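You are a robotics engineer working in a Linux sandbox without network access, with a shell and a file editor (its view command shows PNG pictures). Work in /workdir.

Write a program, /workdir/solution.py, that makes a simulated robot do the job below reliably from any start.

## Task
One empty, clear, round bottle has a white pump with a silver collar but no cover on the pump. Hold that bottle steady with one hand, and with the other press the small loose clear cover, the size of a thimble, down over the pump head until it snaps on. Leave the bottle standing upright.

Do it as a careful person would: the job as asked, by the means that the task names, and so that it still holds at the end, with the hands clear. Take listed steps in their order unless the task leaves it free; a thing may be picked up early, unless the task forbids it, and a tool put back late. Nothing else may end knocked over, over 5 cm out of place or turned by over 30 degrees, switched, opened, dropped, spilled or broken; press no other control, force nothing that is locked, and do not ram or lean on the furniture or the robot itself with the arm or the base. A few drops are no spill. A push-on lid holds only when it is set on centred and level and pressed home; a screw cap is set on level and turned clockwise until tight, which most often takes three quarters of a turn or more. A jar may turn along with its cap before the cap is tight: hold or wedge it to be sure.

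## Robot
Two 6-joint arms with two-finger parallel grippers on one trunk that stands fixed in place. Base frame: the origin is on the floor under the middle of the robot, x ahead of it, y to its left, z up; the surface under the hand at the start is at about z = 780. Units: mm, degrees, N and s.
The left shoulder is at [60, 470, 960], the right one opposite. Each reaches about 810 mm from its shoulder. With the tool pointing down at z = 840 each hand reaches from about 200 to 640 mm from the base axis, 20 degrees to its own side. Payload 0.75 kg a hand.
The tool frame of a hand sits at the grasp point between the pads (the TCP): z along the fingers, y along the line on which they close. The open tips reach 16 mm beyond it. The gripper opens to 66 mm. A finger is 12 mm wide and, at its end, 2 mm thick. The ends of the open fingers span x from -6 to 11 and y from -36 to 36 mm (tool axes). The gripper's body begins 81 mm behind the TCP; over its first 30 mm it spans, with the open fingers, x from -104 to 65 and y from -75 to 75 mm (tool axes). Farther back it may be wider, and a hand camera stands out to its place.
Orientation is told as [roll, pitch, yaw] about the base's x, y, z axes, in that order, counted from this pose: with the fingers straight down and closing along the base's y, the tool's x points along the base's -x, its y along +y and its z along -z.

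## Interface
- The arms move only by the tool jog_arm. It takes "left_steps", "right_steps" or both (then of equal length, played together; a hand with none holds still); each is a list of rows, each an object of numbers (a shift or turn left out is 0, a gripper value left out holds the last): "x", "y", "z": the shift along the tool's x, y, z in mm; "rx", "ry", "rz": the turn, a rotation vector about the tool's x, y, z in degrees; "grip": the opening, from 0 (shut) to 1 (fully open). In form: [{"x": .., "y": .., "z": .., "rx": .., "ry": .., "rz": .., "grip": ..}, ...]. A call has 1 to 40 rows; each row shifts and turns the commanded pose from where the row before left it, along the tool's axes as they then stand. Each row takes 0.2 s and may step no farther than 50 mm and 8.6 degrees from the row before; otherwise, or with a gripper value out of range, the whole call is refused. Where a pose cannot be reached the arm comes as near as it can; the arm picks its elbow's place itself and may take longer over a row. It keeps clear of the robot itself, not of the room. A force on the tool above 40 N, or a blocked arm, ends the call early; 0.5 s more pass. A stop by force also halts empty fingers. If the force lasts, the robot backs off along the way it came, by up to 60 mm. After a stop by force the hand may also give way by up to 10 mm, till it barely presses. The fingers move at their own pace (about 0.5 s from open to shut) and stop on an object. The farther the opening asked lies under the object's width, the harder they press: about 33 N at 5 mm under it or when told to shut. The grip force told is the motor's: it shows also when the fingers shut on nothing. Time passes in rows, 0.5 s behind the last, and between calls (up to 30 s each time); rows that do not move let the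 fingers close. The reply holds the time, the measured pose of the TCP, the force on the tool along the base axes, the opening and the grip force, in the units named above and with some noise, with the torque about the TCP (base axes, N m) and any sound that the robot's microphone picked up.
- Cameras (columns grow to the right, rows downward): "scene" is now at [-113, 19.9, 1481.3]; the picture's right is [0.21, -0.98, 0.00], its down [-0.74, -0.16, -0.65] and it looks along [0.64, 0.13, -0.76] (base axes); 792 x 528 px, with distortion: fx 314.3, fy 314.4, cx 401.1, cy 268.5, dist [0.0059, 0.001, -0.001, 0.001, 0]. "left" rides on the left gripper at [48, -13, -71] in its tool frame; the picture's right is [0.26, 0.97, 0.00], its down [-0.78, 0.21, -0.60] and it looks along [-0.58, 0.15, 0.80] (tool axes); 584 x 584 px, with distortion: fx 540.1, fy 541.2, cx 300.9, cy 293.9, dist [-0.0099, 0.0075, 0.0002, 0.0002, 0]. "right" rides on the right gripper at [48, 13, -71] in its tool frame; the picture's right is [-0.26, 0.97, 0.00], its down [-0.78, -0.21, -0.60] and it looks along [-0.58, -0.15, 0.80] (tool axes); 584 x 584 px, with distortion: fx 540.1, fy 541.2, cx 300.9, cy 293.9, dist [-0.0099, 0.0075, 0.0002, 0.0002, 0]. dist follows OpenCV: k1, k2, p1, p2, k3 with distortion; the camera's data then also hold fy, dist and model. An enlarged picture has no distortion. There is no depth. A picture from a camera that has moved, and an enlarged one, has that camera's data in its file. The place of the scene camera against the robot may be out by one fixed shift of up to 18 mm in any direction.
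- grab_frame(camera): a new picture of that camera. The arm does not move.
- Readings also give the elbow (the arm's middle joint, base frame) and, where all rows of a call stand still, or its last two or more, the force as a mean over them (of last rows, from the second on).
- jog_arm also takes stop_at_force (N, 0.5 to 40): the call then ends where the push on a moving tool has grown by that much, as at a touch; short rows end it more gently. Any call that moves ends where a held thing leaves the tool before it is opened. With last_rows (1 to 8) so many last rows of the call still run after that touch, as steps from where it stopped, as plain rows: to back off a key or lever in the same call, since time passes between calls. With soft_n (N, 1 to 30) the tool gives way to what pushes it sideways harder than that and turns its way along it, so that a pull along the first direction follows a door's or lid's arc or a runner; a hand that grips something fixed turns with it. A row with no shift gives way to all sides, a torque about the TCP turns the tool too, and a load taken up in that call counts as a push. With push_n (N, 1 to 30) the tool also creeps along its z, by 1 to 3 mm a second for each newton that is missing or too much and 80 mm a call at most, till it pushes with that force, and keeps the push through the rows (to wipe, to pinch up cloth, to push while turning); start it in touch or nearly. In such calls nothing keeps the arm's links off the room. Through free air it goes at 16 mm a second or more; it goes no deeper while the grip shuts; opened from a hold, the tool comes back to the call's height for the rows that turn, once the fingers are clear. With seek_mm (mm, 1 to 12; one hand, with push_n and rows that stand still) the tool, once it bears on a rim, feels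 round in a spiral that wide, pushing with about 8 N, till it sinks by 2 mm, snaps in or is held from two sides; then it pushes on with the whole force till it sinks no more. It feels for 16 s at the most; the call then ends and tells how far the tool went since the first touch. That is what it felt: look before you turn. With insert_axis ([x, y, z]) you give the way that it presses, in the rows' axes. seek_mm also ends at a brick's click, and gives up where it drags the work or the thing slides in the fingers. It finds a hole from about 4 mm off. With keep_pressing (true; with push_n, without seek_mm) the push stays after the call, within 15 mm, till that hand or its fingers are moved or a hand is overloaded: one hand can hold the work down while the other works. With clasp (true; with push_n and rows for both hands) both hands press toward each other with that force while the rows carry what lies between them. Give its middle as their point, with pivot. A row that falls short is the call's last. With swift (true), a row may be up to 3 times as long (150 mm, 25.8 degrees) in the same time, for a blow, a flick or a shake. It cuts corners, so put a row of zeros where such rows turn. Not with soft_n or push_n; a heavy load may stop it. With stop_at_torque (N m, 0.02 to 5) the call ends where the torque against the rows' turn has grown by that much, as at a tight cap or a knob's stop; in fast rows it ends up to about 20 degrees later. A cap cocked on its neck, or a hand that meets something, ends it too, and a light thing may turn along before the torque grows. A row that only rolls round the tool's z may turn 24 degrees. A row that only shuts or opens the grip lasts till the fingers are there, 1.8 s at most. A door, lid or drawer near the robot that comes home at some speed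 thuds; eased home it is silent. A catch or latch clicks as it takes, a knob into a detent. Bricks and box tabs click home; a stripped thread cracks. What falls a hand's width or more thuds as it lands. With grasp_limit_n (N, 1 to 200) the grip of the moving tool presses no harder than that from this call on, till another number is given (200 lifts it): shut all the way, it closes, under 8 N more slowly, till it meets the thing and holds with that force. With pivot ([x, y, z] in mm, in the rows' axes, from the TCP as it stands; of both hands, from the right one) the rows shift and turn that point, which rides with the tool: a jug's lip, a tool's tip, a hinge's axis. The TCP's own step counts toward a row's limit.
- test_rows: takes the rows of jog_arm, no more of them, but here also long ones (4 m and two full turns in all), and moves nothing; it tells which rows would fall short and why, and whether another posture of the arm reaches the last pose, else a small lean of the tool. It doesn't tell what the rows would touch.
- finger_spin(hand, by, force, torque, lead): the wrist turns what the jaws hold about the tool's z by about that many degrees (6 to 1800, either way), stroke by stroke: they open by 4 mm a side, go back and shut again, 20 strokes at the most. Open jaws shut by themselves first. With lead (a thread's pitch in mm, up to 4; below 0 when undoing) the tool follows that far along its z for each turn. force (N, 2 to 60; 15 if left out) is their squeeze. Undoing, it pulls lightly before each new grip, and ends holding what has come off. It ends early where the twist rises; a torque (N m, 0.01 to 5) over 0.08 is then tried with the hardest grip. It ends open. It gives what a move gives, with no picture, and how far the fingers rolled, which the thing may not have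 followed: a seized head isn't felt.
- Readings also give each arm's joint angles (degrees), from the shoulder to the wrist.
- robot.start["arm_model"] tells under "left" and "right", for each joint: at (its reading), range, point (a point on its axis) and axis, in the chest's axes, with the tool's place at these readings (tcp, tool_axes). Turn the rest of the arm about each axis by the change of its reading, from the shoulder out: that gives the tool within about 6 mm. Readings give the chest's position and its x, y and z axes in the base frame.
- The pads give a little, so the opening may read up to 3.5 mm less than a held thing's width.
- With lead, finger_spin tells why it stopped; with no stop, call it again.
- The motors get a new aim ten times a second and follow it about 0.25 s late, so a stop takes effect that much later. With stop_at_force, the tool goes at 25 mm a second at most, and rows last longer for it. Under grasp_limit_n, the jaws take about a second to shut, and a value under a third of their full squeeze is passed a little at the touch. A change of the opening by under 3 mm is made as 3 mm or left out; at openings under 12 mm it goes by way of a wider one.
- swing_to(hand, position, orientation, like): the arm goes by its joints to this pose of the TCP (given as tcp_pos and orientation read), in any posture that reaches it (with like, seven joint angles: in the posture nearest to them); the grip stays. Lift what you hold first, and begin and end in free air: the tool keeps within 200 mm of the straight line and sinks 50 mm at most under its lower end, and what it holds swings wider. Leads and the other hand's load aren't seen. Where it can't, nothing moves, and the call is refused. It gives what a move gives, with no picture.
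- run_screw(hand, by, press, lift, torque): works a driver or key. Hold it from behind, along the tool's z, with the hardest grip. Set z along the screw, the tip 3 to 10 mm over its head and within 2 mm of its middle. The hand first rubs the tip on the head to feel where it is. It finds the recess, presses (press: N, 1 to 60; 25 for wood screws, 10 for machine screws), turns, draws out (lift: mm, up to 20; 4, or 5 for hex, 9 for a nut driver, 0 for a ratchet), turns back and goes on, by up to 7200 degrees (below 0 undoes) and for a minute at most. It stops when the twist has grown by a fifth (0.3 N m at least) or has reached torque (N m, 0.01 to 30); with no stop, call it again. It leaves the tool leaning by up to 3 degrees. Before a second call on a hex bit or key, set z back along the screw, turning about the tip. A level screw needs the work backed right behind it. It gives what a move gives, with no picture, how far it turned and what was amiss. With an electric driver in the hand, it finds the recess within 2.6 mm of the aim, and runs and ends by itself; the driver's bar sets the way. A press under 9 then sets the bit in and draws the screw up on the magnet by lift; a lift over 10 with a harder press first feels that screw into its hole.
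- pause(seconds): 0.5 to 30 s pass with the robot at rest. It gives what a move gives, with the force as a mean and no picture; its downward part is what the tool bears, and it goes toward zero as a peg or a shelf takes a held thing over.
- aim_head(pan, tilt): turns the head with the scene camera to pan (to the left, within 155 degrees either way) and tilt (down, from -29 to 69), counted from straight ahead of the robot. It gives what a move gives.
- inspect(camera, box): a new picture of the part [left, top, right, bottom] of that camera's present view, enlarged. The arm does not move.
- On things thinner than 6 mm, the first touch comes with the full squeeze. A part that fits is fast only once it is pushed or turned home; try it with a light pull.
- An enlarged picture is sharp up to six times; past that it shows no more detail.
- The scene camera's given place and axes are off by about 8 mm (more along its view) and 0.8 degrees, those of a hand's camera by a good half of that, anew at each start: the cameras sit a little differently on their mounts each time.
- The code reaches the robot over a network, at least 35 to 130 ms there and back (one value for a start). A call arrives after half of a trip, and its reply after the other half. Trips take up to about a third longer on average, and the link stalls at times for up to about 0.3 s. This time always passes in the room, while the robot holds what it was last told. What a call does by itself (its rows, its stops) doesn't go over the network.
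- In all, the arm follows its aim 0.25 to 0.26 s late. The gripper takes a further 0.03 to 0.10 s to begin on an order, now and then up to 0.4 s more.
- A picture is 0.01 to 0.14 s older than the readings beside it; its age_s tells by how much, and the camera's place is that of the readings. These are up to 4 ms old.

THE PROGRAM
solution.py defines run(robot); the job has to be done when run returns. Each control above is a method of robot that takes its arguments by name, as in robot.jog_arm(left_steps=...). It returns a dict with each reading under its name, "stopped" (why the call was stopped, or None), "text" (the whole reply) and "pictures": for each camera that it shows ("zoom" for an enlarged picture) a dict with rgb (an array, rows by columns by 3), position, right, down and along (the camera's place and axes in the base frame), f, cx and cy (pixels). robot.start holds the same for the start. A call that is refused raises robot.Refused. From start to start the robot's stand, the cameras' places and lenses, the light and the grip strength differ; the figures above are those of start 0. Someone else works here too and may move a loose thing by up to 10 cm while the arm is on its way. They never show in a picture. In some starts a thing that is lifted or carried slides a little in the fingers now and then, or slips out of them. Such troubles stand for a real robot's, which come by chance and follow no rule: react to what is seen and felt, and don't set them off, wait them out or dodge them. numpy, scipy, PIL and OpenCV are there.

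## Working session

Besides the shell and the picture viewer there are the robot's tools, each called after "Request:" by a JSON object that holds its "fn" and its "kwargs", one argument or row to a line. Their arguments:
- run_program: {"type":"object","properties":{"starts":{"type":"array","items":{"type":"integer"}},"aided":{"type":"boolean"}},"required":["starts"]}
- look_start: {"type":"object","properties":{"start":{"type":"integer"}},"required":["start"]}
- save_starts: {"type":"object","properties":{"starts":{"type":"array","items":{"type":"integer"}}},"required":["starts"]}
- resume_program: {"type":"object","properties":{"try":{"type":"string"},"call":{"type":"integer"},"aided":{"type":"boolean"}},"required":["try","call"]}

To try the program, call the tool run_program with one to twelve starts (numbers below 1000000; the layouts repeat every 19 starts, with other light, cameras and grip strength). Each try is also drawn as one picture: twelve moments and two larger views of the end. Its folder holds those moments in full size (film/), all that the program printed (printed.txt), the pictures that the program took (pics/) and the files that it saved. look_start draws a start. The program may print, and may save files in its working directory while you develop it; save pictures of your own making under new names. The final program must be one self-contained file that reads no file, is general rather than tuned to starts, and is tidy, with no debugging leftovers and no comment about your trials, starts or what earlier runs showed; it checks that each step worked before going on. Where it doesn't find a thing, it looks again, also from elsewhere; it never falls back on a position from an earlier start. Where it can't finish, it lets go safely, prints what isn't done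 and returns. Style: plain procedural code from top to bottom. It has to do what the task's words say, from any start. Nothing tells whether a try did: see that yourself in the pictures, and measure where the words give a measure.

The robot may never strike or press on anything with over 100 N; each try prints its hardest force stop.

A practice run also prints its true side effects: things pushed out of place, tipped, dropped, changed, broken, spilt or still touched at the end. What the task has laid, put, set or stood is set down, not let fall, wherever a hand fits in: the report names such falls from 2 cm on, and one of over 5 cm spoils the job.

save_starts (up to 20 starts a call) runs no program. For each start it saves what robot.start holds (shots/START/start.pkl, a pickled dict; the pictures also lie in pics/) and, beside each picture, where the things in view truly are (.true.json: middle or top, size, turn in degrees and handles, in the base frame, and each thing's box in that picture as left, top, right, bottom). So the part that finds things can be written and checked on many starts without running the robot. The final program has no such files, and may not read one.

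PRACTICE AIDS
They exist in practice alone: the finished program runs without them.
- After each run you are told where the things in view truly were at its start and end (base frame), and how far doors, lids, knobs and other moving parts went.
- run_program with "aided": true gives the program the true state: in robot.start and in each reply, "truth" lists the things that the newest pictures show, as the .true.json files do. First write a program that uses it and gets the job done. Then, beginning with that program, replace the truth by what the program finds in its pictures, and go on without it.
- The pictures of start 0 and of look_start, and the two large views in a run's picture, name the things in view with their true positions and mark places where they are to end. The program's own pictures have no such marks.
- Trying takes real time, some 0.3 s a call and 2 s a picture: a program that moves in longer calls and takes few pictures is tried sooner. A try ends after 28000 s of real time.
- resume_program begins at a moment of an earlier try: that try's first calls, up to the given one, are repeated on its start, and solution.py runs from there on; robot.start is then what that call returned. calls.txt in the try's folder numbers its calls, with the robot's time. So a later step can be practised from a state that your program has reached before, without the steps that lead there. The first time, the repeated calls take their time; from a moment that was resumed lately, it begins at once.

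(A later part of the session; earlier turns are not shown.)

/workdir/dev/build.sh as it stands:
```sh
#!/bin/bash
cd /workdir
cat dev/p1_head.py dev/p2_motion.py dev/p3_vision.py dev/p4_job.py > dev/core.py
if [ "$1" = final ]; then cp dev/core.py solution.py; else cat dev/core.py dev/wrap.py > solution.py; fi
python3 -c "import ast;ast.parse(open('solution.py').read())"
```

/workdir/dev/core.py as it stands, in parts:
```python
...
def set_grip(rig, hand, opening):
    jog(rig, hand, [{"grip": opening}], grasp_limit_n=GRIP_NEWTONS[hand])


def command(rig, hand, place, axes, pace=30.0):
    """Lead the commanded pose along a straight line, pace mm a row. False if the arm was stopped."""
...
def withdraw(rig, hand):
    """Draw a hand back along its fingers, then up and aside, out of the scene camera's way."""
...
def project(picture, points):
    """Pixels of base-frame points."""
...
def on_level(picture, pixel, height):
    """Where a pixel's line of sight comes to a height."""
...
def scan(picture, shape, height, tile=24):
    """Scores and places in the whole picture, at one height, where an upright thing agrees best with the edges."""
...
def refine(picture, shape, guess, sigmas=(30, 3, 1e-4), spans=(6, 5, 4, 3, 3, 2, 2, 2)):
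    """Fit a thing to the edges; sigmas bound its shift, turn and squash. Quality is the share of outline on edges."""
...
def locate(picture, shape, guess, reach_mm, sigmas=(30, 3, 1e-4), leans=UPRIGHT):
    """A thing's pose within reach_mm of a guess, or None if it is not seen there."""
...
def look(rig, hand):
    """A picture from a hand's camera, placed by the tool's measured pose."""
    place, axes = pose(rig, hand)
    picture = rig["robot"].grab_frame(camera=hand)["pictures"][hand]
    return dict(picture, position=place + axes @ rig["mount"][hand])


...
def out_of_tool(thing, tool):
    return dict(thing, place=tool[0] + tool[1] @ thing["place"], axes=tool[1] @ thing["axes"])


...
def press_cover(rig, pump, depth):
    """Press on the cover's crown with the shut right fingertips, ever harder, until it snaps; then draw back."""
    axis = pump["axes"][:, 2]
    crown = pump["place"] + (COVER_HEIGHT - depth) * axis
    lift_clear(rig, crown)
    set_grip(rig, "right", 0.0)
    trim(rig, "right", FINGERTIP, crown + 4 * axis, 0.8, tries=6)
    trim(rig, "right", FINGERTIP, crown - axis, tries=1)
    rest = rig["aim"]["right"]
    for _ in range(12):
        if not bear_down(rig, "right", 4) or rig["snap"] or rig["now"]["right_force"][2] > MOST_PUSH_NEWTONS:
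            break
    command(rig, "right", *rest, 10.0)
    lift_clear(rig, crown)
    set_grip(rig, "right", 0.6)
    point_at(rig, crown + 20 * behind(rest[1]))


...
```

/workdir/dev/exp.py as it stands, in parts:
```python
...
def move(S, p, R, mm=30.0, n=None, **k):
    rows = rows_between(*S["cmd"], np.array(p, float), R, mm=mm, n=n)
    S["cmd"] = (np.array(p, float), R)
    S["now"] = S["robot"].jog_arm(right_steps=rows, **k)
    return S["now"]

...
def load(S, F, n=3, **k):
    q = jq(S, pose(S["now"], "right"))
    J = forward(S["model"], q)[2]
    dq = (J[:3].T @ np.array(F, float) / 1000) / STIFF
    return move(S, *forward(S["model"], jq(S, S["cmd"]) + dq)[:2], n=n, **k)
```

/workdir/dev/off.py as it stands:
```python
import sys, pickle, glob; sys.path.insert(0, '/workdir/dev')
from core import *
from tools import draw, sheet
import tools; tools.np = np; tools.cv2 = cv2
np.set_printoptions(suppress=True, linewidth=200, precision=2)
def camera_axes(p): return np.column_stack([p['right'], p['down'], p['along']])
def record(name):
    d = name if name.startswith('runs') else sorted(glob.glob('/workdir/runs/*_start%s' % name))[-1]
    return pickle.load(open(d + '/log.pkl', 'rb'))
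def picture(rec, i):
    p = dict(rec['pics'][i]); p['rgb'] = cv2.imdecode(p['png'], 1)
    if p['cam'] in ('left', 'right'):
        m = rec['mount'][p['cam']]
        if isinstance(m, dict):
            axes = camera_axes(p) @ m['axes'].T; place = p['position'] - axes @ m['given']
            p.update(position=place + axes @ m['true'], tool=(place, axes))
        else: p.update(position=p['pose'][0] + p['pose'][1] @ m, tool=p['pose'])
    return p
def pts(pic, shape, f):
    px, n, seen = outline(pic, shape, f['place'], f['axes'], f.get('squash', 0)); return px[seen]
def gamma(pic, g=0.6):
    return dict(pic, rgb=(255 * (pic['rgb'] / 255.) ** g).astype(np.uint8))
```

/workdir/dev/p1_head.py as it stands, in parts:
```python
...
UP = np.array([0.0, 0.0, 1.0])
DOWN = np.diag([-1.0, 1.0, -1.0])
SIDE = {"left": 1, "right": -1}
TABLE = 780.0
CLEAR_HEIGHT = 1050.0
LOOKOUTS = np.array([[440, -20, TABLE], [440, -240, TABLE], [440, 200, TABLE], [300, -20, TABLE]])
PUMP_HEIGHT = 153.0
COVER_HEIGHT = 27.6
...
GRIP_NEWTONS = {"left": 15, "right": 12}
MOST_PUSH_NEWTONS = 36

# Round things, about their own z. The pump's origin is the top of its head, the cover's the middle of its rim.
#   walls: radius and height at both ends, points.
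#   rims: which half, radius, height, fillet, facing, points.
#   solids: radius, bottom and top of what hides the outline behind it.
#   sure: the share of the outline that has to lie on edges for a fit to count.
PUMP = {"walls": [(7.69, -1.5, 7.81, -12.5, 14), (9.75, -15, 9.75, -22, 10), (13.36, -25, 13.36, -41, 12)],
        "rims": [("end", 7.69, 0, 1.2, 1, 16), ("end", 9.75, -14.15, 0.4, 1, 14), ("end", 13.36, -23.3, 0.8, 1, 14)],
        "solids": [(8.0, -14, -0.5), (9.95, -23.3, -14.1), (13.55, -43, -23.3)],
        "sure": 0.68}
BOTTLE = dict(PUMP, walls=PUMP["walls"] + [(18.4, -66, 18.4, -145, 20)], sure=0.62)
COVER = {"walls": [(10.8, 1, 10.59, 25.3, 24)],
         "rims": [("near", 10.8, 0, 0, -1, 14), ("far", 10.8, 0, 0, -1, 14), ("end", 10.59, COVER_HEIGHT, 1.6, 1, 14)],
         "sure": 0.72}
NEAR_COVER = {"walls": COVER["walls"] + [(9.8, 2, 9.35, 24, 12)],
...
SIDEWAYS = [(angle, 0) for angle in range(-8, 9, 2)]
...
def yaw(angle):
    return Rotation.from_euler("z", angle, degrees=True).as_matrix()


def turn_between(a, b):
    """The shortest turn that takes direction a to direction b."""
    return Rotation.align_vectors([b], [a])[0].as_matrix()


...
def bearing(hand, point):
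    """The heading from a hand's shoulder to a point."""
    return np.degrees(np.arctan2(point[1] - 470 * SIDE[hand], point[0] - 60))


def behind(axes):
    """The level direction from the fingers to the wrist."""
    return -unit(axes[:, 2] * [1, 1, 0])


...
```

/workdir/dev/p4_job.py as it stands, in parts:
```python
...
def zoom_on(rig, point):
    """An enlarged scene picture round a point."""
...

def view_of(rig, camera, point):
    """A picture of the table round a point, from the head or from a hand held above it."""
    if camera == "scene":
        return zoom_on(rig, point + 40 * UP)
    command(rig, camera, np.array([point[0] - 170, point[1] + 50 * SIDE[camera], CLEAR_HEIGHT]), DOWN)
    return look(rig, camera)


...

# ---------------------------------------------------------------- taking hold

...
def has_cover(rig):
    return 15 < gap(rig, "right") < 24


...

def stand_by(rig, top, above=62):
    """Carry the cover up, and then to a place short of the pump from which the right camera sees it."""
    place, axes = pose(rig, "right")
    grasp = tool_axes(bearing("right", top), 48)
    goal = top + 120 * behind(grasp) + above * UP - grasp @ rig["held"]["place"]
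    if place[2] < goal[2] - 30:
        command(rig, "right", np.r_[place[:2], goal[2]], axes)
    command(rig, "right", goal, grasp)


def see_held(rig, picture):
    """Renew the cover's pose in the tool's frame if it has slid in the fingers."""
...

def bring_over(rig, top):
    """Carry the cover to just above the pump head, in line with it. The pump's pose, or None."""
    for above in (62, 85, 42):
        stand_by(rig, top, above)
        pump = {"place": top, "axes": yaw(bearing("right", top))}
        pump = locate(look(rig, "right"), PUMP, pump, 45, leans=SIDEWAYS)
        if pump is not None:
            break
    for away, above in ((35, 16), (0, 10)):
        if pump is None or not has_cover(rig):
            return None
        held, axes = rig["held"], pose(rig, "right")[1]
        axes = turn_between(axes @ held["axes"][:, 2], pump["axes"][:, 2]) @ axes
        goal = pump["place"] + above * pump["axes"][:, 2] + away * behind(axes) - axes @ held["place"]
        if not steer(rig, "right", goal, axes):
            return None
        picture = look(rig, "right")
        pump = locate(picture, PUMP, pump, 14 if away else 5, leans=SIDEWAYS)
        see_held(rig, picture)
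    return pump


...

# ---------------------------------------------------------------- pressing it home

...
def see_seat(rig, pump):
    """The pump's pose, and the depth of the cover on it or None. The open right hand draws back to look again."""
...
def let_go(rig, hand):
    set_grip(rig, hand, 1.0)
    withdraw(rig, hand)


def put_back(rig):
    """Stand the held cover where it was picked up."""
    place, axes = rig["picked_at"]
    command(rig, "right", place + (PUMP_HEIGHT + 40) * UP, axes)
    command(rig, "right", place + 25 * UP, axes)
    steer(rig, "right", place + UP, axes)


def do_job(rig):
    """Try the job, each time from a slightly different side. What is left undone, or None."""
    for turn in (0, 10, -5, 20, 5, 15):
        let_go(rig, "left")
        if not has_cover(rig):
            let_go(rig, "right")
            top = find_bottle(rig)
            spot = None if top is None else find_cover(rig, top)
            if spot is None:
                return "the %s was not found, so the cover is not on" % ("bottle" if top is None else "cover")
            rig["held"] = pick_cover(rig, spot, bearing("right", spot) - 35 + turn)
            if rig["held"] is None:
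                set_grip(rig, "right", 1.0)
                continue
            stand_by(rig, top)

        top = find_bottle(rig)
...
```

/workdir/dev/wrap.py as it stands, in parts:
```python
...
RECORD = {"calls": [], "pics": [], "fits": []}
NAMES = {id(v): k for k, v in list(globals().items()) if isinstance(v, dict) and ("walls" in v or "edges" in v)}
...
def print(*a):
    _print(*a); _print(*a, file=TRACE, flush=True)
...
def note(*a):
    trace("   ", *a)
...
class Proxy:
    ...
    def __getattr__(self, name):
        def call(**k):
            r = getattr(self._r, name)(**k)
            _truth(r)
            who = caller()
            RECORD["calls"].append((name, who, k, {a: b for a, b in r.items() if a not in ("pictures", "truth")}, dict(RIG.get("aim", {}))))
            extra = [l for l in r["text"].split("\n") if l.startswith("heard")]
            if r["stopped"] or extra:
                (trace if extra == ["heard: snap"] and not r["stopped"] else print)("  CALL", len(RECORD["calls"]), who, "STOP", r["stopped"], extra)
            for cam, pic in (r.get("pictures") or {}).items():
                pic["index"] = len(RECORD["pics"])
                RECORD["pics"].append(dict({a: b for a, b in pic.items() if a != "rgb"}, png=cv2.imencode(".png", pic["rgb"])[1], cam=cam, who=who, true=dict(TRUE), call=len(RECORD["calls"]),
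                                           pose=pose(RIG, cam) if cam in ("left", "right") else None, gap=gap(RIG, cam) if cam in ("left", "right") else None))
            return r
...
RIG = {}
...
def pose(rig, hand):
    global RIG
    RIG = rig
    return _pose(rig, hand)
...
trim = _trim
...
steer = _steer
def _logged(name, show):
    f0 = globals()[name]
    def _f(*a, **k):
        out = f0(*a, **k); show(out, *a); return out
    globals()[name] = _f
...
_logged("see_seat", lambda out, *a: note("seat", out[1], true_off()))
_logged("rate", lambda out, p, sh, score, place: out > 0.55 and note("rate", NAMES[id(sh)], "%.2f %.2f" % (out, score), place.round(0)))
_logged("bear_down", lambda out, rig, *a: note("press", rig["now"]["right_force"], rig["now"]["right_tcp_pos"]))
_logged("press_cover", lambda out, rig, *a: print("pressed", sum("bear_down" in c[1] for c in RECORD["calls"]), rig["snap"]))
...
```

View /tmp/m.png

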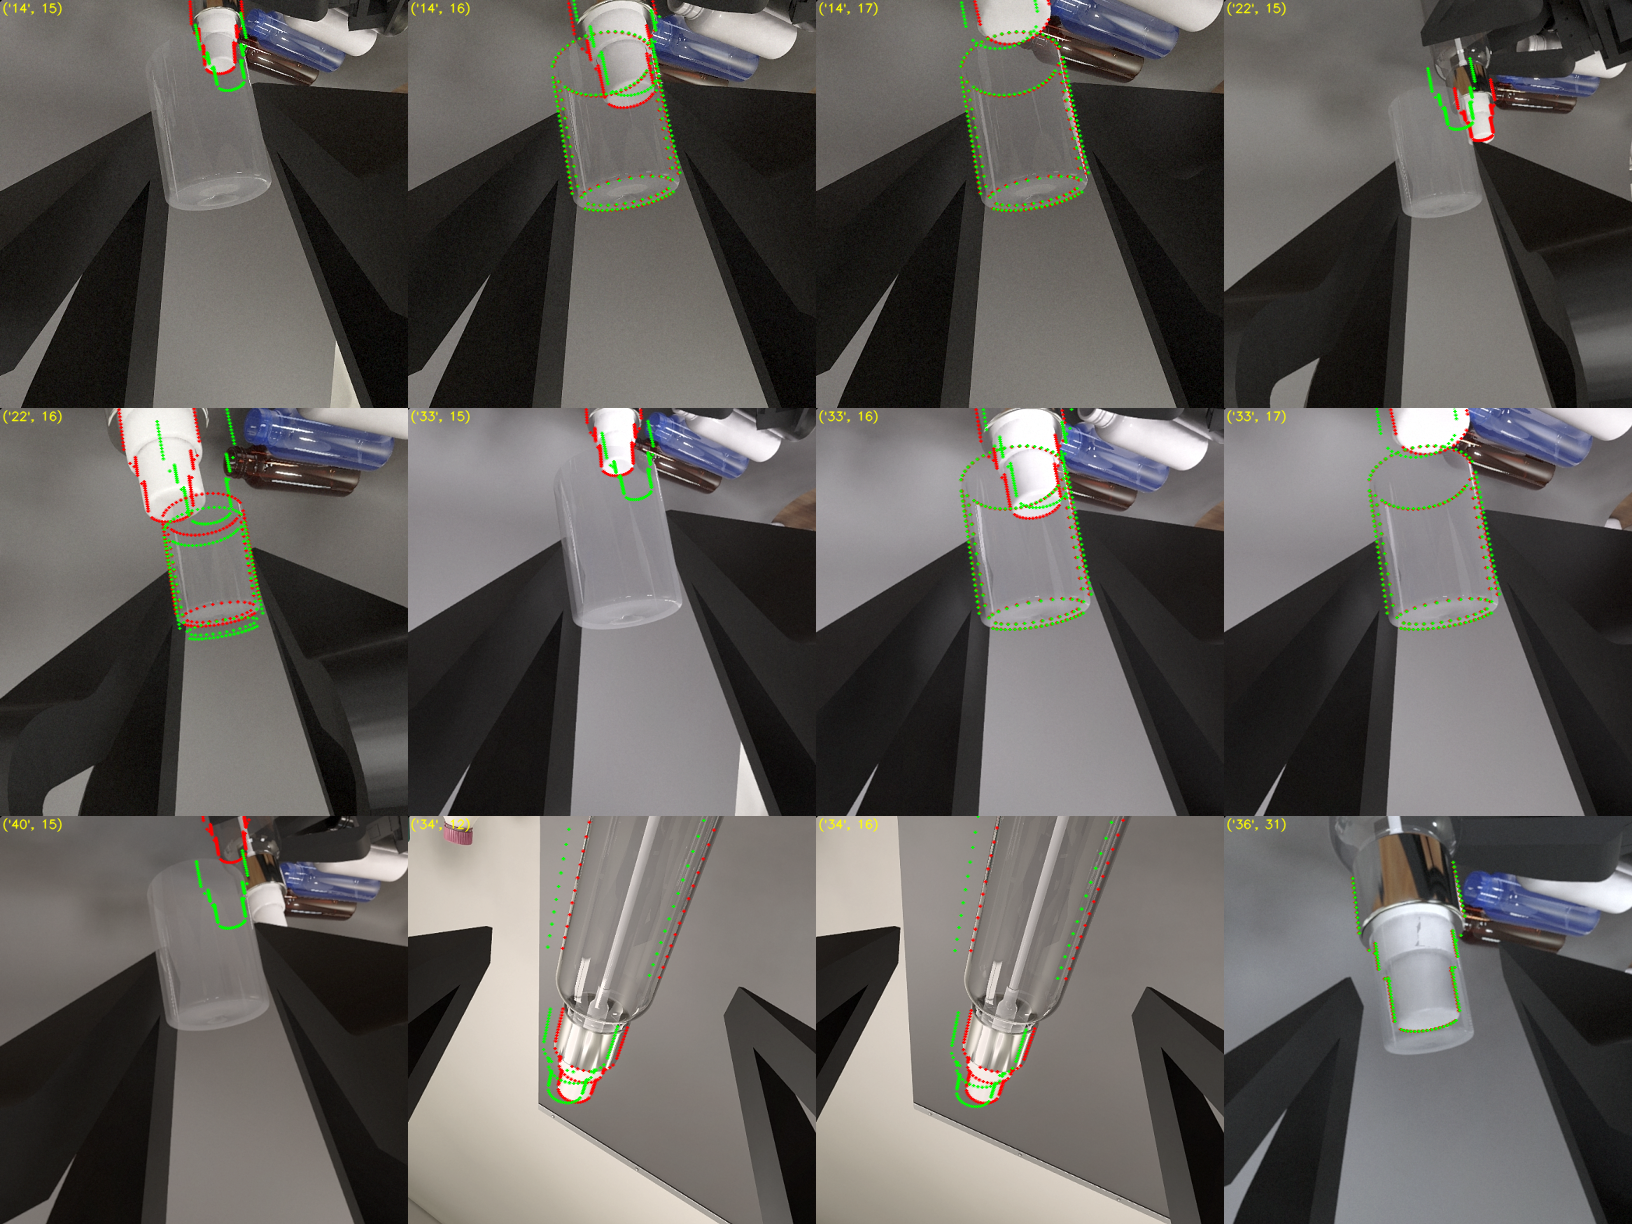

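```bash
cd /workdir; cat > /tmp/c.py <<'E'
import sys; sys.path.insert(0,'/workdir/dev')
from off import *
for s,c in ((22,105),(35,112)):
    rec=record(str(s))
    for k in range(c-4,c+2):
        n,who,kw,r,aim=rec['calls'][k]
        print(k+1,n,who,r.get('left_tcp_pos'),r.get('left_orientation'),r.get('right_tcp_pos'),r.get('right_orientation'),r.get('left_force'))
import pickle
F=[]
for s in range(39):
    st=pickle.load(open(f'shots/{s}/start.pkl','rb'))
    F.append([s]+[round(st['pictures'][c]['f']) for c in ('scene','left','right')]+list(st['pictures']['right']['rgb'].shape[:2])+list(st['pictures']['scene']['rgb'].shape[:2])+[round(st['pictures']['right']['cy'])])
print(np.array(F)[:21].T)
E
python3 /tmp/c.py; grep "bring_over" -A1 runs/015_start22/trace.txt | head -12; sed -n 36,100p runs/015_start39/trace.txt | cut -c1-170; ls runs/015_start35/film
```

```text
102 jog_arm do_job/let_go/set_grip/jog [541.7, -72.0, 852.9] [-12.3, -85.6, -9.4] [533.1, -74.8, 964.4] [-2.4, -35.1, 40.1] [1.2, -2.4, 1.3]
103 jog_arm let_go/withdraw/command/jog [466.4, -39.0, 860.2] [0.5, -84.1, -22.0] [532.9, -74.8, 964.6] [-2.4, -35.2, 40.2] [9.6, -16.0, -11.6]
104 jog_arm let_go/withdraw/command/jog [468.8, -44.1, 993.8] [16.3, -80.8, -37.6] [535.1, -77.3, 978.9] [-2.2, -36.6, 39.4] [1.5, -4.7, -21.9]
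105 jog_arm let_go/withdraw/command/jog [464.6, -38.3, 1004.2] [7.1, -79.8, -28.2] [535.6, -77.8, 979.3] [-2.8, -36.7, 40.0] [-8.9, 16.2, 4.2]
106 grab_frame do_job/see_seat/look None None None None None
107 jog_arm let_go/set_grip/jog [464.6, -39.0, 1001.4] [8.2, -79.7, -29.4] [535.7, -78.4, 979.2] [-2.5, -36.7, 39.7] [-8.0, 14.1, 3.1]
109 jog_arm do_job/let_go/set_grip/jog [493.5, -75.6, 862.7] [94.5, -82.7, -129.3] [475.7, -68.3, 950.9] [-10.9, -30.0, 49.2] [1.3, -3.2, 1.2]
110 jog_arm let_go/withdraw/command/jog [427.7, -28.2, 866.6] [83.9, -81.9, -118.7] [475.4, -68.3, 951.1] [-10.9, -30.0, 49.2] [8.8, -13.8, -11.8]
111 jog_arm let_go/withdraw/command/jog [428.0, -34.8, 989.3] [64.7, -78.7, -100.1] [476.4, -68.1, 965.7] [-10.5, -31.8, 48.5] [2.8, -9.4, -25.7]
112 jog_arm let_go/withdraw/command/jog [424.6, -28.6, 995.2] [52.9, -79.0, -87.4] [476.8, -68.5, 966.2] [-10.8, -31.8, 48.8] [-7.7, 14.9, 4.9]
113 grab_frame do_job/see_seat/look None None None None None
114 jog_arm let_go/set_grip/jog [425.2, -29.8, 994.7] [56.0, -78.8, -90.6] [477.5, -69.5, 966.0] [-10.9, -31.7, 48.8] [-7.7, 13.9, 3.8]
[[  0   1   2   3   4   5   6   7   8   9  10  11  12  13  14  15  16  17  18  19  20]
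 [314 394 385 348 339 320 415 322 416 304 362 337 327 303 320 380 376 362 305 378 354]
 [540 540 540 540 540 540 540 540 540 540 540 540 540 540 540 540 540 540 540 540 540]
 [540 540 540 540 540 540 540 540 540 540 540 540 540 540 540 540 540 540 540 540 540]
 [584 584 584 584 584 584 584 584 584 584 584 584 584 584 584 584 584 584 584 584 584]
 [584 584 584 584 584 584 584 584 584 584 584 584 584 584 584 584 584 584 584 584 584]
 [528 528 528 528 528 528 528 528 528 528 528 528 528 528 528 528 528 528 528 528 528]
 [792 792 792 792 792 792 792 792 792 792 792 792 792 792 792 792 792 792 792 792 792]
 [294 294 294 294 294 294 294 294 294 294 294 294 294 294 294 294 294 294 294 294 294]]
  pic 15 do_job/bring_over PUMP: [579.3 -32.8 925.5] lean [1.7 0.3] sq 0.000 score 0.70 q 0.70
  TRUTH cap [557.0, -58.0, 949.0] tilt 3
--
  pic 16 do_job/bring_over PUMP: [580.5 -47.5 925.3] lean [ 2.9 -0.5] sq 0.000 score 0.59 q 0.42
  UNSURE pic 16 do_job/bring_over PUMP 0.42
  pic 16 do_job/bring_over/see_held/see_held NEAR_COVER: [554.  -52.1 942. ] lean [ 0.3 -1.9] sq 0.009 score 0.62 q 0.68
SLID [ 0.3  0.2 -3.5] 2.1 pic 16
--
bring_over FAILED call 42
  TRUTH cap [556.0, -58.0, 991.0] tilt 3
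--
  pic 23 do_job/bring_over PUMP: [547.5 -62.1 944.7] lean [-1.   0.9] sq -0.000 score 0.85 q 0.93
  pic 15 do_job/bring_over PUMP: [499.5 -18.5 932.9] lean [-0.2  1.5] sq 0.000 score 0.87 q 0.89
  TRUTH cap [471.0, -42.0, 963.0] tilt 2
      steer miss [ 2.5  0.9 -0.7] [-0.   0.1 -0.2] call 43
  pic 16 do_job/bring_over PUMP: [499.8 -19.8 934.1] lean [0.3 1. ] sq 0.000 score 0.90 q 0.92
  pic 16 do_job/bring_over/see_held/see_held NEAR_COVER: [471.3 -43.2 949.5] lean [-0.3  0.8] sq 0.047 score 0.72 q 0.69
    off [-36.7   3.1  14.9] true [-37.6   1.6  16.3] gap 20.0
  TRUTH cap [501.0, -18.0, 957.0] tilt 1
      steer miss [-1.5 -0.5  0.1] [ 0.3 -0.2  0.4] call 45
  pic 17 do_job/bring_over PUMP: [500.4 -19.6 934.4] lean [-0.1  0.6] sq 0.000 score 0.57 q 0.92
  pic 17 do_job/bring_over/see_held/see_held NEAR_COVER: [500.9 -19.1 944.1] lean [0.3 0.5] sq 0.046 score 0.78 q 0.74
    off [ 0.8 -0.4  9.7] true [ 0.7 -0.7 10.3] gap 20.0
    bring_over ok [500.4 -19.6 934.4] 34.3 20.0
  TRUTH cap [501.0, -18.0, 952.0] tilt 1
      trim [-0.9 -0.4 -6.7] -> [ 0.9 -0.3  0.3] in 4 call 50
  pic 18 do_job/lower_cover PUMP: [500.3 -19.6 934.3] lean [-0.1  0.8] sq 0.000 score 0.70 q 0.92
  pic 18 do_job/lower_cover/see_held/see_held NEAR_COVER: [499.  -19.2 937.1] lean [1.3 1.3] sq 0.005 score 0.76 q 0.75
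    off [-0.4  0.8  2.8] true [-1.5  1.3  3.3] gap 20.8
      trim [ 0.9 -0.3  0.2] -> [1.2 0.3 2. ] in 4 call 55
  pic 19 do_job/lower_cover PUMP: [500.2 -19.7 934.3] lean [0.1 0.9] sq 0.000 score 0.71 q 0.90
  pic 19 do_job/lower_cover/see_held/see_held NEAR_COVER: [498.7 -19.8 935.4] lean [1.4 1.3] sq 0.005 score 0.72 q 0.70
    off [-0.9  0.7  1.1] true [-1.5  1.3  2.3] gap 20.8
      trim [1.1 0.2 1.9] -> [-0.8 -0.6 -1.3] in 4 call 60
  pic 20 do_job/lower_cover PUMP: [500.3 -19.7 934.2] lean [-0.1  0.8] sq 0.000 score 0.68 q 0.93
  pic 20 do_job/lower_cover/see_held/see_held NEAR_COVER: [500.7 -19.  938.7] lean [1.  0.7] sq 0.005 score 0.68 q 0.72
    off [ 0.9 -0.1  4.4] true [0.  0.  5.3] gap 20.8
      trim [-0.7 -0.6 -1.4] -> [0.5 0.5 0.9] in 4 call 65
  pic 21 do_job/lower_cover PUMP: [500.4 -19.6 934.2] lean [0.2 1. ] sq 0.000 score 0.71 q 0.93
  pic 21 do_job/lower_cover/see_held/see_held NEAR_COVER: [499.4 -20.1 936.3] lean [1.4 1.3] sq 0.004 score 0.66 q 0.70
    off [-0.9 -0.1  2.1] true [-1.4 -0.1  3.3] gap 20.8
  TRUTH cap [502.0, -18.0, 946.0] tilt 0
      trim [ 0.6  0.6 -6.1] -> [-1.6  0.2 -2.6] in 1 call 67
  pic 22 do_job/lower_cover PUMP: [500.7 -19.7 934.3] lean [0.1 0.8] sq 0.000 score 0.72 q 0.94
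  pic 22 do_job/lower_cover/see_held/see_held NEAR_COVER: [501.7 -19.8 932.8] lean [1.3 1.3] sq 0.004 score 0.69 q 0.72
    off [ 0.8 -1.  -1.5] true [ 0.7 -0.7 -0.7] gap 20.8
      trim [-1.3  0.1  4.5] -> [-0.  -0.4 -0.8] in 4 call 72
  pic 23 do_job/lower_cover PUMP: [500.5 -19.6 934.3] lean [0.1 0.8] sq 0.000 score 0.70 q 0.92
  pic 23 do_job/lower_cover/see_held/see_held NEAR_COVER: [500.3 -19.2 938.1] lean [1.  0.8] sq 0.005 score 0.75 q 0.75
    off [0.4 0.1 3.8] true [-0.7  0.7  4.3] gap 20.8
  TRUTH cap [500.0, -19.0, 943.0] tilt 1
      trim [-0.2 -0.4 -7.8] -> [0.8 1.2 0.5] in 1 call 74
  pic 24 do_job/lower_cover PUMP: [500.2 -19.5 934. ] lean [0.2 0.8] sq 0.000 score 0.75 q 0.93
  pic 24 do_job/lower_cover/see_held/see_held NEAR_COVER: [499.3 -20.8 929.8] lean [1.8 1.7] sq 0.005 score 0.67 q 0.63
    off [-1.3 -0.5 -4.2] true [-1.4 -0.1 -3.7] gap 20.8
  TRUTH cap [501.0, -17.0, 937.0] tilt 0
  TRUTH cap [500.0, -18.0, 933.0] tilt 1
      trim [ 0.5  1.1 -9. ] -> [-0.1 -0.2  0.9] in 2 call 77
  pic 25 do_job/lower_cover PUMP: [500.5 -19.3 934.1] lean [0.2 0.9] sq 0.000 score 0.57 q 0.84
      trim [ 0.2 -0.1 -6.8] -> [-0.5 -1.  -6.5] in 2 call 80
  pic 26 do_job/lower_cover PUMP: [500.7 -19.1 934.1] lean [0.3 0.8] sq 0.000 score 0.73 q 0.80
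      trim [-0.4 -0.8 -6.4] -> [-0.5 -0.9 -6.3] in 2 call 83
  pic 27 do_job/lower_cover PUMP: [500.7 -19.2 934.1] lean [0.3 0.8] sq 0.000 score 0.74 q 0.79
  TRUTH cap [501.0, -18.0, 925.0] tilt 4
      trim [-0.5 -1.  -6.3] -> [0.2 0.1 1.8] in 2 call 86
  pic 28 do_job/lower_cover PUMP: [500.5 -19.3 933.8] lean [0.3 0.8] sq 0.000 score 0.76 q 0.90
  TRUTH cap [500.0, -18.0, 925.0] tilt 0
    lower_cover ok [500.5 -19.3 933.8] 34.2 39.9
  pic 29 do_job/snap_on/see_seat PUMP: [500.5 -19.3 933.9] lean [0.4 0.8] sq 0.000 score 0.76 q 0.88
    seat 22.199999999999957 [  0.    0.  -21.7]
      steer miss [ 2.2  3.8 14.9] [ 1.3 -1.3 -0. ] call 90
      steer miss [ 0.2  1.9 -2.7] [-0.2  0.3  0.1] call 91
      trim [ -0.4   1.2 -19.3] -> [0.  0.4 1.4] in 2 call 94
      trim [-0.   0.3 -3.6] -> [-0.3  0.  -2.3] in 1 call 95
    press [-5.6, -5.9, 4.9] [499.5, -20.6, 956.6]
    press [-2.9, -2.5, 10.1] [499.9, -20.2, 956.3]
    press [-10.9, -11.6, 10.5] [500.4, -20.0, 955.8]
00_0s.png
01_8s.png
02_23s.png
03_37s.png
04_50s.png
05_66s.png
06_85s.png
07_96s.png
08_114s.png
09_126s.png
10_150s.png
11_163s.png
```

```bash
cd /workdir; cat > dev/touch.py <<'E'
import sys; sys.path.insert(0,'/workdir/dev')
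from off import *
for d in sorted(glob.glob('runs/%s_start*'%sys.argv[1])):
    rec=record(d); last=None; out=[]; fmax={'left':0,'right':0}
    for k,(n,who,kw,r,aim) in enumerate(rec['calls']):
        if 'left_tcp_pos' not in r: continue
        if last is not None and n=='jog_arm':
            other='left' if 'right_steps' in kw else 'right'
            m=np.linalg.norm(np.subtract(r[other+'_tcp_pos'],last[other+'_tcp_pos']))
            if m>2.0: out.append((k+1,who.split('/')[:3],other,round(m,1)))
        if 'lower_cover' in who: fmax['right']=max(fmax['right'],r['right_force'][2])
        last=r
    print(d,'fz lower',fmax['right'],out)
E
python3 dev/touch.py 014; python3 dev/touch.py 015
cat > /tmp/d.py <<'E'
import sys; sys.path.insert(0,'/workdir/dev')
from off import *
import core
Q={}
for d in sorted(glob.glob('runs/015_start*'))[2:]:
    rec=record(d); seen=set()
    for i,name,guess,a,k,f in rec['fits']:
        if a[0]<40 or name in seen: continue
        seen.add(name); p=picture(rec,i)
        for sgn in (-1,1):
            g=dict(guess,place=f['place']+sgn*f['axes'][:,1]*(a[0]+25))
            r=locate(p,dict(getattr(core,name),sure=-1),g,*a,**k)
            if np.linalg.norm(r['place']-f['place'])>8: Q.setdefault(name,[]).append(round(r['quality'],2))
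for k,v in Q.items(): print(k,sorted(map(float,v)))
E
python3 /tmp/d.py
```

```text
runs/014_start14 fz lower 0 []
runs/014_start15 fz lower 0 [(91, ['let_go', 'withdraw', 'command'], 'right', np.float64(2.0))]
runs/014_start22 fz lower 0 [(123, ['let_go', 'withdraw', 'command'], 'right', np.float64(6.1))]
runs/014_start23 fz lower 0 [(89, ['let_go', 'withdraw', 'command'], 'right', np.float64(6.1)), (90, ['let_go', 'withdraw', 'command'], 'right', np.float64(2.4))]
runs/014_start24 fz lower 0 [(81, ['let_go', 'withdraw', 'command'], 'right', np.float64(3.1))]
runs/014_start25 fz lower 0 [(97, ['let_go', 'withdraw', 'command'], 'right', np.float64(6.8))]
runs/014_start26 fz lower 0 []
runs/014_start27 fz lower 0 [(87, ['let_go', 'withdraw', 'command'], 'right', np.float64(2.2))]
runs/014_start28 fz lower 0 [(78, ['let_go', 'withdraw', 'command'], 'right', np.float64(2.0))]
runs/014_start29 fz lower 0 [(75, ['let_go', 'withdraw', 'command'], 'right', np.float64(3.5)), (76, ['let_go', 'withdraw', 'command'], 'right', np.float64(2.5))]
runs/014_start30 fz lower 0 [(96, ['let_go', 'withdraw', 'command'], 'right', np.float64(6.2))]
runs/014_start31 fz lower 0 [(83, ['let_go', 'withdraw', 'command'], 'right', np.float64(5.5)), (84, ['let_go', 'withdraw', 'command'], 'right', np.float64(4.6))]
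runs/015_start14 fz lower 0 []
runs/015_start22 fz lower 0 [(41, ['steer', 'turn_joints', 'command'], 'left', np.float64(3.1)), (43, ['do_job', 'stand_by', 'command'], 'left', np.float64(2.0)), (104, ['let_go', 'withdraw', 'command'], 'right', np.float64(14.7))]
runs/015_start32 fz lower 2.7 [(64, ['press_cover', 'bear_down', 'command'], 'left', np.float64(2.1)), (65, ['press_cover', 'bear_down', 'command'], 'left', np.float64(2.2)), (69, ['snap_on', 'press_cover', 'command'], 'left', np.float64(2.2)), (76, ['let_go', 'withdraw', 'command'], 'right', np.float64(2.0))]
runs/015_start33 fz lower 0 []
runs/015_start34 fz lower 2.6 []
runs/015_start35 fz lower 3.1 [(111, ['let_go', 'withdraw', 'command'], 'right', np.float64(14.6))]
runs/015_start36 fz lower 0 []
runs/015_start37 fz lower 1.5 [(100, ['let_go', 'withdraw', 'command'], 'right', np.float64(2.8))]
runs/015_start38 fz lower 0 [(79, ['let_go', 'withdraw', 'command'], 'right', np.float64(10.7)), (80, ['let_go', 'withdraw', 'command'], 'right', np.float64(3.6))]
runs/015_start39 fz lower 0 [(107, ['let_go', 'withdraw', 'command'], 'right', np.float64(6.8))]
runs/015_start40 fz lower 2.6 [(87, ['let_go', 'withdraw', 'command'], 'right', np.float64(10.1))]
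runs/015_start41 fz lower 4.2 [(85, ['let_go', 'withdraw', 'command'], 'right', np.float64(11.6)), (86, ['let_go', 'withdraw', 'command'], 'right', np.float64(2.4))]
COVER [0.18000000715255737, 0.20000000298023224, 0.20000000298023224, 0.20999999344348907, 0.25, 0.25, 0.2800000011920929, 0.30000001192092896, 0.3199999928474426, 0.3400000035762787, 0.3499999940395355, 0.3700000047683716, 0.3700000047683716, 0.4000000059604645, 0.41999998688697815, 0.4300000071525574, 0.4399999976158142, 0.5, 0.5299999713897705, 0.6000000238418579]
BOTTLE [0.1899999976158142, 0.20000000298023224, 0.2199999988079071, 0.2199999988079071, 0.2199999988079071, 0.23999999463558197, 0.23999999463558197, 0.25999999046325684, 0.27000001072883606, 0.2800000011920929, 0.28999999165534973, 0.30000001192092896, 0.3400000035762787, 0.36000001430511475, 0.36000001430511475, 0.38999998569488525, 0.4000000059604645, 0.5099999904632568, 0.7200000286102295, 0.7699999809265137]
PUMP [0.30000001192092896, 0.3199999928474426, 0.3199999928474426, 0.33000001311302185, 0.3499999940395355, 0.36000001430511475, 0.36000001430511475, 0.3700000047683716, 0.3799999952316284, 0.3799999952316284, 0.38999998569488525, 0.4099999964237213, 0.41999998688697815, 0.41999998688697815, 0.4399999976158142, 0.4699999988079071, 0.47999998927116394, 0.49000000953674316, 0.5099999904632568, 0.550000011920929]
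```

```bash
cd /workdir; python3 - <<'E'
p='/workdir/dev/p1_head.py'; s=open(p).read()
s=s.replace('''LOOKOUTS = np.array([[440, -20, TABLE], [440, -240, TABLE], [440, 200, TABLE], [300, -20, TABLE]])
''','')
s=s.replace('''MOST_PUSH_NEWTONS = 36
''','''MOST_PUSH_NEWTONS = 36

# Where to look for things, in turn: a camera, and x and y on the table.
LOOKOUTS = [("scene", 440, -20), ("scene", 440, -240), ("scene", 440, 200), ("scene", 300, -20),
            ("right", 440, -20), ("left", 440, -20), ("right", 440, -240), ("left", 440, 200)]
''')
s=s.replace('"sure": 0.68}','"sure": 0.6}').replace('sure=0.62)','sure=0.55)').replace('"sure": 0.72}','"sure": 0.7}')
open(p,'w').write(s)

p='/workdir/dev/p4_job.py'; s=open(p).read()
a=s.index('def view_of'); b=s.index('# ---------------------------------------------------------------- taking hold')
s=s[:a]+'''def view_of(rig, camera, x, y):
    """A picture of the table round a place, from the head or from a hand held high over it."""
    if camera == "scene":
        return zoom_on(rig, np.array([x, y, TABLE + 40]))
    command(rig, camera, np.array([x - 170, y + 50 * SIDE[camera], CLEAR_HEIGHT]), DOWN)
    picture = look(rig, camera)
    withdraw(rig, camera)
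    return picture


def best_of(picture, shape, found, least):
    """Of the scores and places that scan has found, the place that fits best; None if none rates least."""
    rated = []
    for score, place in found:
        fit = refine(picture, shape, {"place": place, "axes": np.eye(3)}, (5, 1, 1e-4), (2, 2, 2))
        rated.append(((score + fit["quality"]) / 2, place))
    rating, place = max(rated, key=lambda item: item[0], default=(0, None))
    return place if rating > least else None


def find_bottle(rig):
    """The top of the standing bottle's pump, or None."""
    for lookout in LOOKOUTS:
        picture = view_of(rig, *lookout)
        top = best_of(picture, BOTTLE, scan(picture, PUMP, TABLE + PUMP_HEIGHT), 0.68)
        if top is not None:
            return top
    return None


def find_cover(rig, top):
    """The place where the loose cover stands, or None."""
    for lookout in LOOKOUTS:
        picture = view_of(rig, *lookout)
        behind_pump = on_level(picture, project(picture, top - 20 * UP), TABLE)
        found = [item for item in scan(picture, COVER, TABLE) if np.linalg.norm(item[1] - behind_pump) > 50]
        spot = best_of(picture, COVER, found, 0.72)
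        if spot is not None:
            return spot
    return None


'''+s[b:]
s=s.replace('def stand_by(rig, top, above=62):','def stand_by(rig, top, above=55):')
s=s.replace('''    """Carry the cover up, and then to a place short of the pump from which the right camera sees it."""''','''    """Carry the cover up, and then to a place from which the right camera sees the pump past the fingers."""''')
s=s.replace('''above * UP - grasp @ rig["held"]["place"]''','''above * UP + 22 * grasp[:, 1] - grasp @ rig["held"]["place"]''')
a=s.index('def bring_over'); b=s.index('# ---------------------------------------------------------------- pressing it home')
s=s[:a]+'''def line_up(rig, pump, away, above):
    """Bring the cover's rim to a place behind and above the pump's top, its axis along the pump's."""
    held, axes = rig["held"], pose(rig, "right")[1]
    axes = turn_between(axes @ held["axes"][:, 2], pump["axes"][:, 2]) @ axes
    rim = pump["place"] + above * pump["axes"][:, 2] + away * behind(axes)
    return steer(rig, "right", rim - axes @ held["place"], axes)


def bring_over(rig, top):
    """Carry the cover to just above the pump head, looking on the way. The pump's pose, or None."""
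    for above in (55, 80, 35):
        stand_by(rig, top, above)
        pump = {"place": top, "axes": yaw(bearing("right", top))}
        pump = locate(look(rig, "right"), PUMP, pump, 45, leans=SIDEWAYS)
        if pump is not None:
            break
    for away, above, reach in ((75, 30, 35), (35, 14, 12)):
        if pump is None or not line_up(rig, pump, away, above):
            return None
        picture = look(rig, "right")
        pump = locate(picture, PUMP, pump, reach, leans=SIDEWAYS)
        see_held(rig, picture)
    return pump if pump is not None and has_cover(rig) and line_up(rig, pump, 0, 10) else None


def lower_cover(rig, pump):
    """Lower the cover over the pump head by eye and let go. The pump's pose, or None if it did not go on."""
    height = 10
    for step in range(18):
        picture = look(rig, "right")
        seen = locate(picture, PUMP, pump, 3, (30, 2 if height > 0 else 0.2, 1e-4))
        pump = seen or pump
        if height > -2:
            see_held(rig, picture)
        offset = pump["axes"].T @ (out_of_tool(rig["held"], pose(rig, "right"))["place"] - pump["place"])
        aside, height = np.hypot(*offset[:2]), offset[2]
        if height < -18 or not has_cover(rig):
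            break
        if height < -2:
            goal, tries = max(height - 9, -21), 2
        elif seen is None or height > 5 or aside > 0.7 + step / 20:
            goal, tries = 3, 4
        else:
            goal, tries = -5, 1
        trim(rig, "right", rig["held"]["place"], pump["place"] + goal * pump["axes"][:, 2], tries=tries)
    if has_cover(rig) and height > -8:
        return None
    set_grip(rig, "right", 0.6)
    return pump


'''+s[b:]
s=s.replace('''def put_back(rig):''','''def clear_hands(rig):
    """Let go and withdraw, the right hand first as it stands over the left. It stays if it holds the cover."""
    if not has_cover(rig):
        let_go(rig, "right")
    let_go(rig, "left")


def put_back(rig):''')
s=s.replace('''        let_go(rig, "left")
        if not has_cover(rig):
            let_go(rig, "right")
            top = find_bottle(rig)''','''        clear_hands(rig)
        if not has_cover(rig):
            top = find_bottle(rig)''')
s=s.replace('''            let_go(rig, "left")
            return None if see_seat(rig, pump)[1] else "the bottle was not seen standing after it was let go"
''','''            clear_hands(rig)
            return "the bottle was not seen standing after it was let go" if find_bottle(rig) is None else None
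''')
s=s.replace('''    let_go(rig, "left")
    if has_cover(rig):
        put_back(rig)
    let_go(rig, "right")
    print("Not done: " + undone if undone else "Done: the cover is on and the bottle stands.")
''','''    if undone is None:
        print("Done: the cover is on and the bottle stands.")
        return
    clear_hands(rig)
    if has_cover(rig):
        put_back(rig)
        let_go(rig, "right")
    print("Not done: " + undone)
''')
open(p,'w').write(s)

p='/workdir/dev/wrap.py'; s=open(p).read()
a=s.index('_logged("rate"'); b=s.index('_logged("bear_down"')
s=s[:a]+'''_best0 = best_of
def best_of(picture, shape, found, least):
    for score, place in found:
        r = (score + refine(picture, shape, {"place": place, "axes": np.eye(3)}, (5, 1, 1e-4), (2, 2, 2))["quality"]) / 2
        if r > 0.55: note("rate", picture.get("index"), NAMES[id(shape)], "%.2f %.2f" % (r, score), place.round(0))
    return _best0(picture, shape, found, least)
'''+s[b:]
s=s.replace('''            extra = [l''','''            if name == "jog_arm" and "left_tcp_pos" in RIG.get("now", {}):
                other = "left" if "right_steps" in k else "right"
                m = np.linalg.norm(np.subtract(r[other + "_tcp_pos"], RIG["now"][other + "_tcp_pos"]))
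                if m > 2 and "press" not in who: print("  TOUCH", len(RECORD["calls"]), who, other, round(m, 1))
            extra = [l''')
open(p,'w').write(s)
E
dev/build.sh; awk 'length>120{print FILENAME": "FNR": "length}' dev/core.py; sed -n '/^def do_job/,$p' dev/core.py
```

```text
def do_job(rig):
    """Try the job, each time from a slightly different side. What is left undone, or None."""
    for turn in (0, 10, -5, 20, 5, 15):
        clear_hands(rig)
        if not has_cover(rig):
            top = find_bottle(rig)
            spot = None if top is None else find_cover(rig, top)
            if spot is None:
                return "the %s was not found, so the cover is not on" % ("bottle" if top is None else "cover")
            rig["held"] = pick_cover(rig, spot, bearing("right", spot) - 35 + turn)
            if rig["held"] is None:
                set_grip(rig, "right", 1.0)
                continue
            stand_by(rig, top)

        top = find_bottle(rig)
        if top is None:
            return "the bottle was not found, so the cover is not on"
        held_top = hold_bottle(rig, top, bearing("left", top) + 15 + turn)
        if held_top is None:
            continue

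        pump = bring_over(rig, (top + held_top) / 2)
        pump = None if pump is None else lower_cover(rig, pump)
        if pump is None:
            stand_by(rig, top)
            continue

        pump, depth = snap_on(rig, pump)
        if is_home(rig, depth):
            clear_hands(rig)
            return "the bottle was not seen standing after it was let go" if find_bottle(rig) is None else None
        if depth is not None:
            return "the cover sits on the pump but has not snapped on"
    return "the cover could not be set on the pump"


def run(robot):
    start = robot.start
    rig = {"robot": robot, "now": start, "snap": False, "model": {}, "aim": {}, "mount": {}}
    for hand in SIDE:
        rig["model"][hand] = dict(start["arm_model"][hand], chest=start["chest position"])
        rig["aim"][hand] = pose(rig, hand)
        rig["mount"][hand] = find_mount(rig, hand, start["pictures"][hand])
    try:
        undone = do_job(rig)
    except robot.Refused as refusal:
        undone = "the cover is not known to be on, as the robot refused a call: %s" % refusal
    if undone is None:
        print("Done: the cover is on and the bottle stands.")
        return
    clear_hands(rig)
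    if has_cover(rig):
        put_back(rig)
        let_go(rig, "right")
    print("Not done: " + undone)
```

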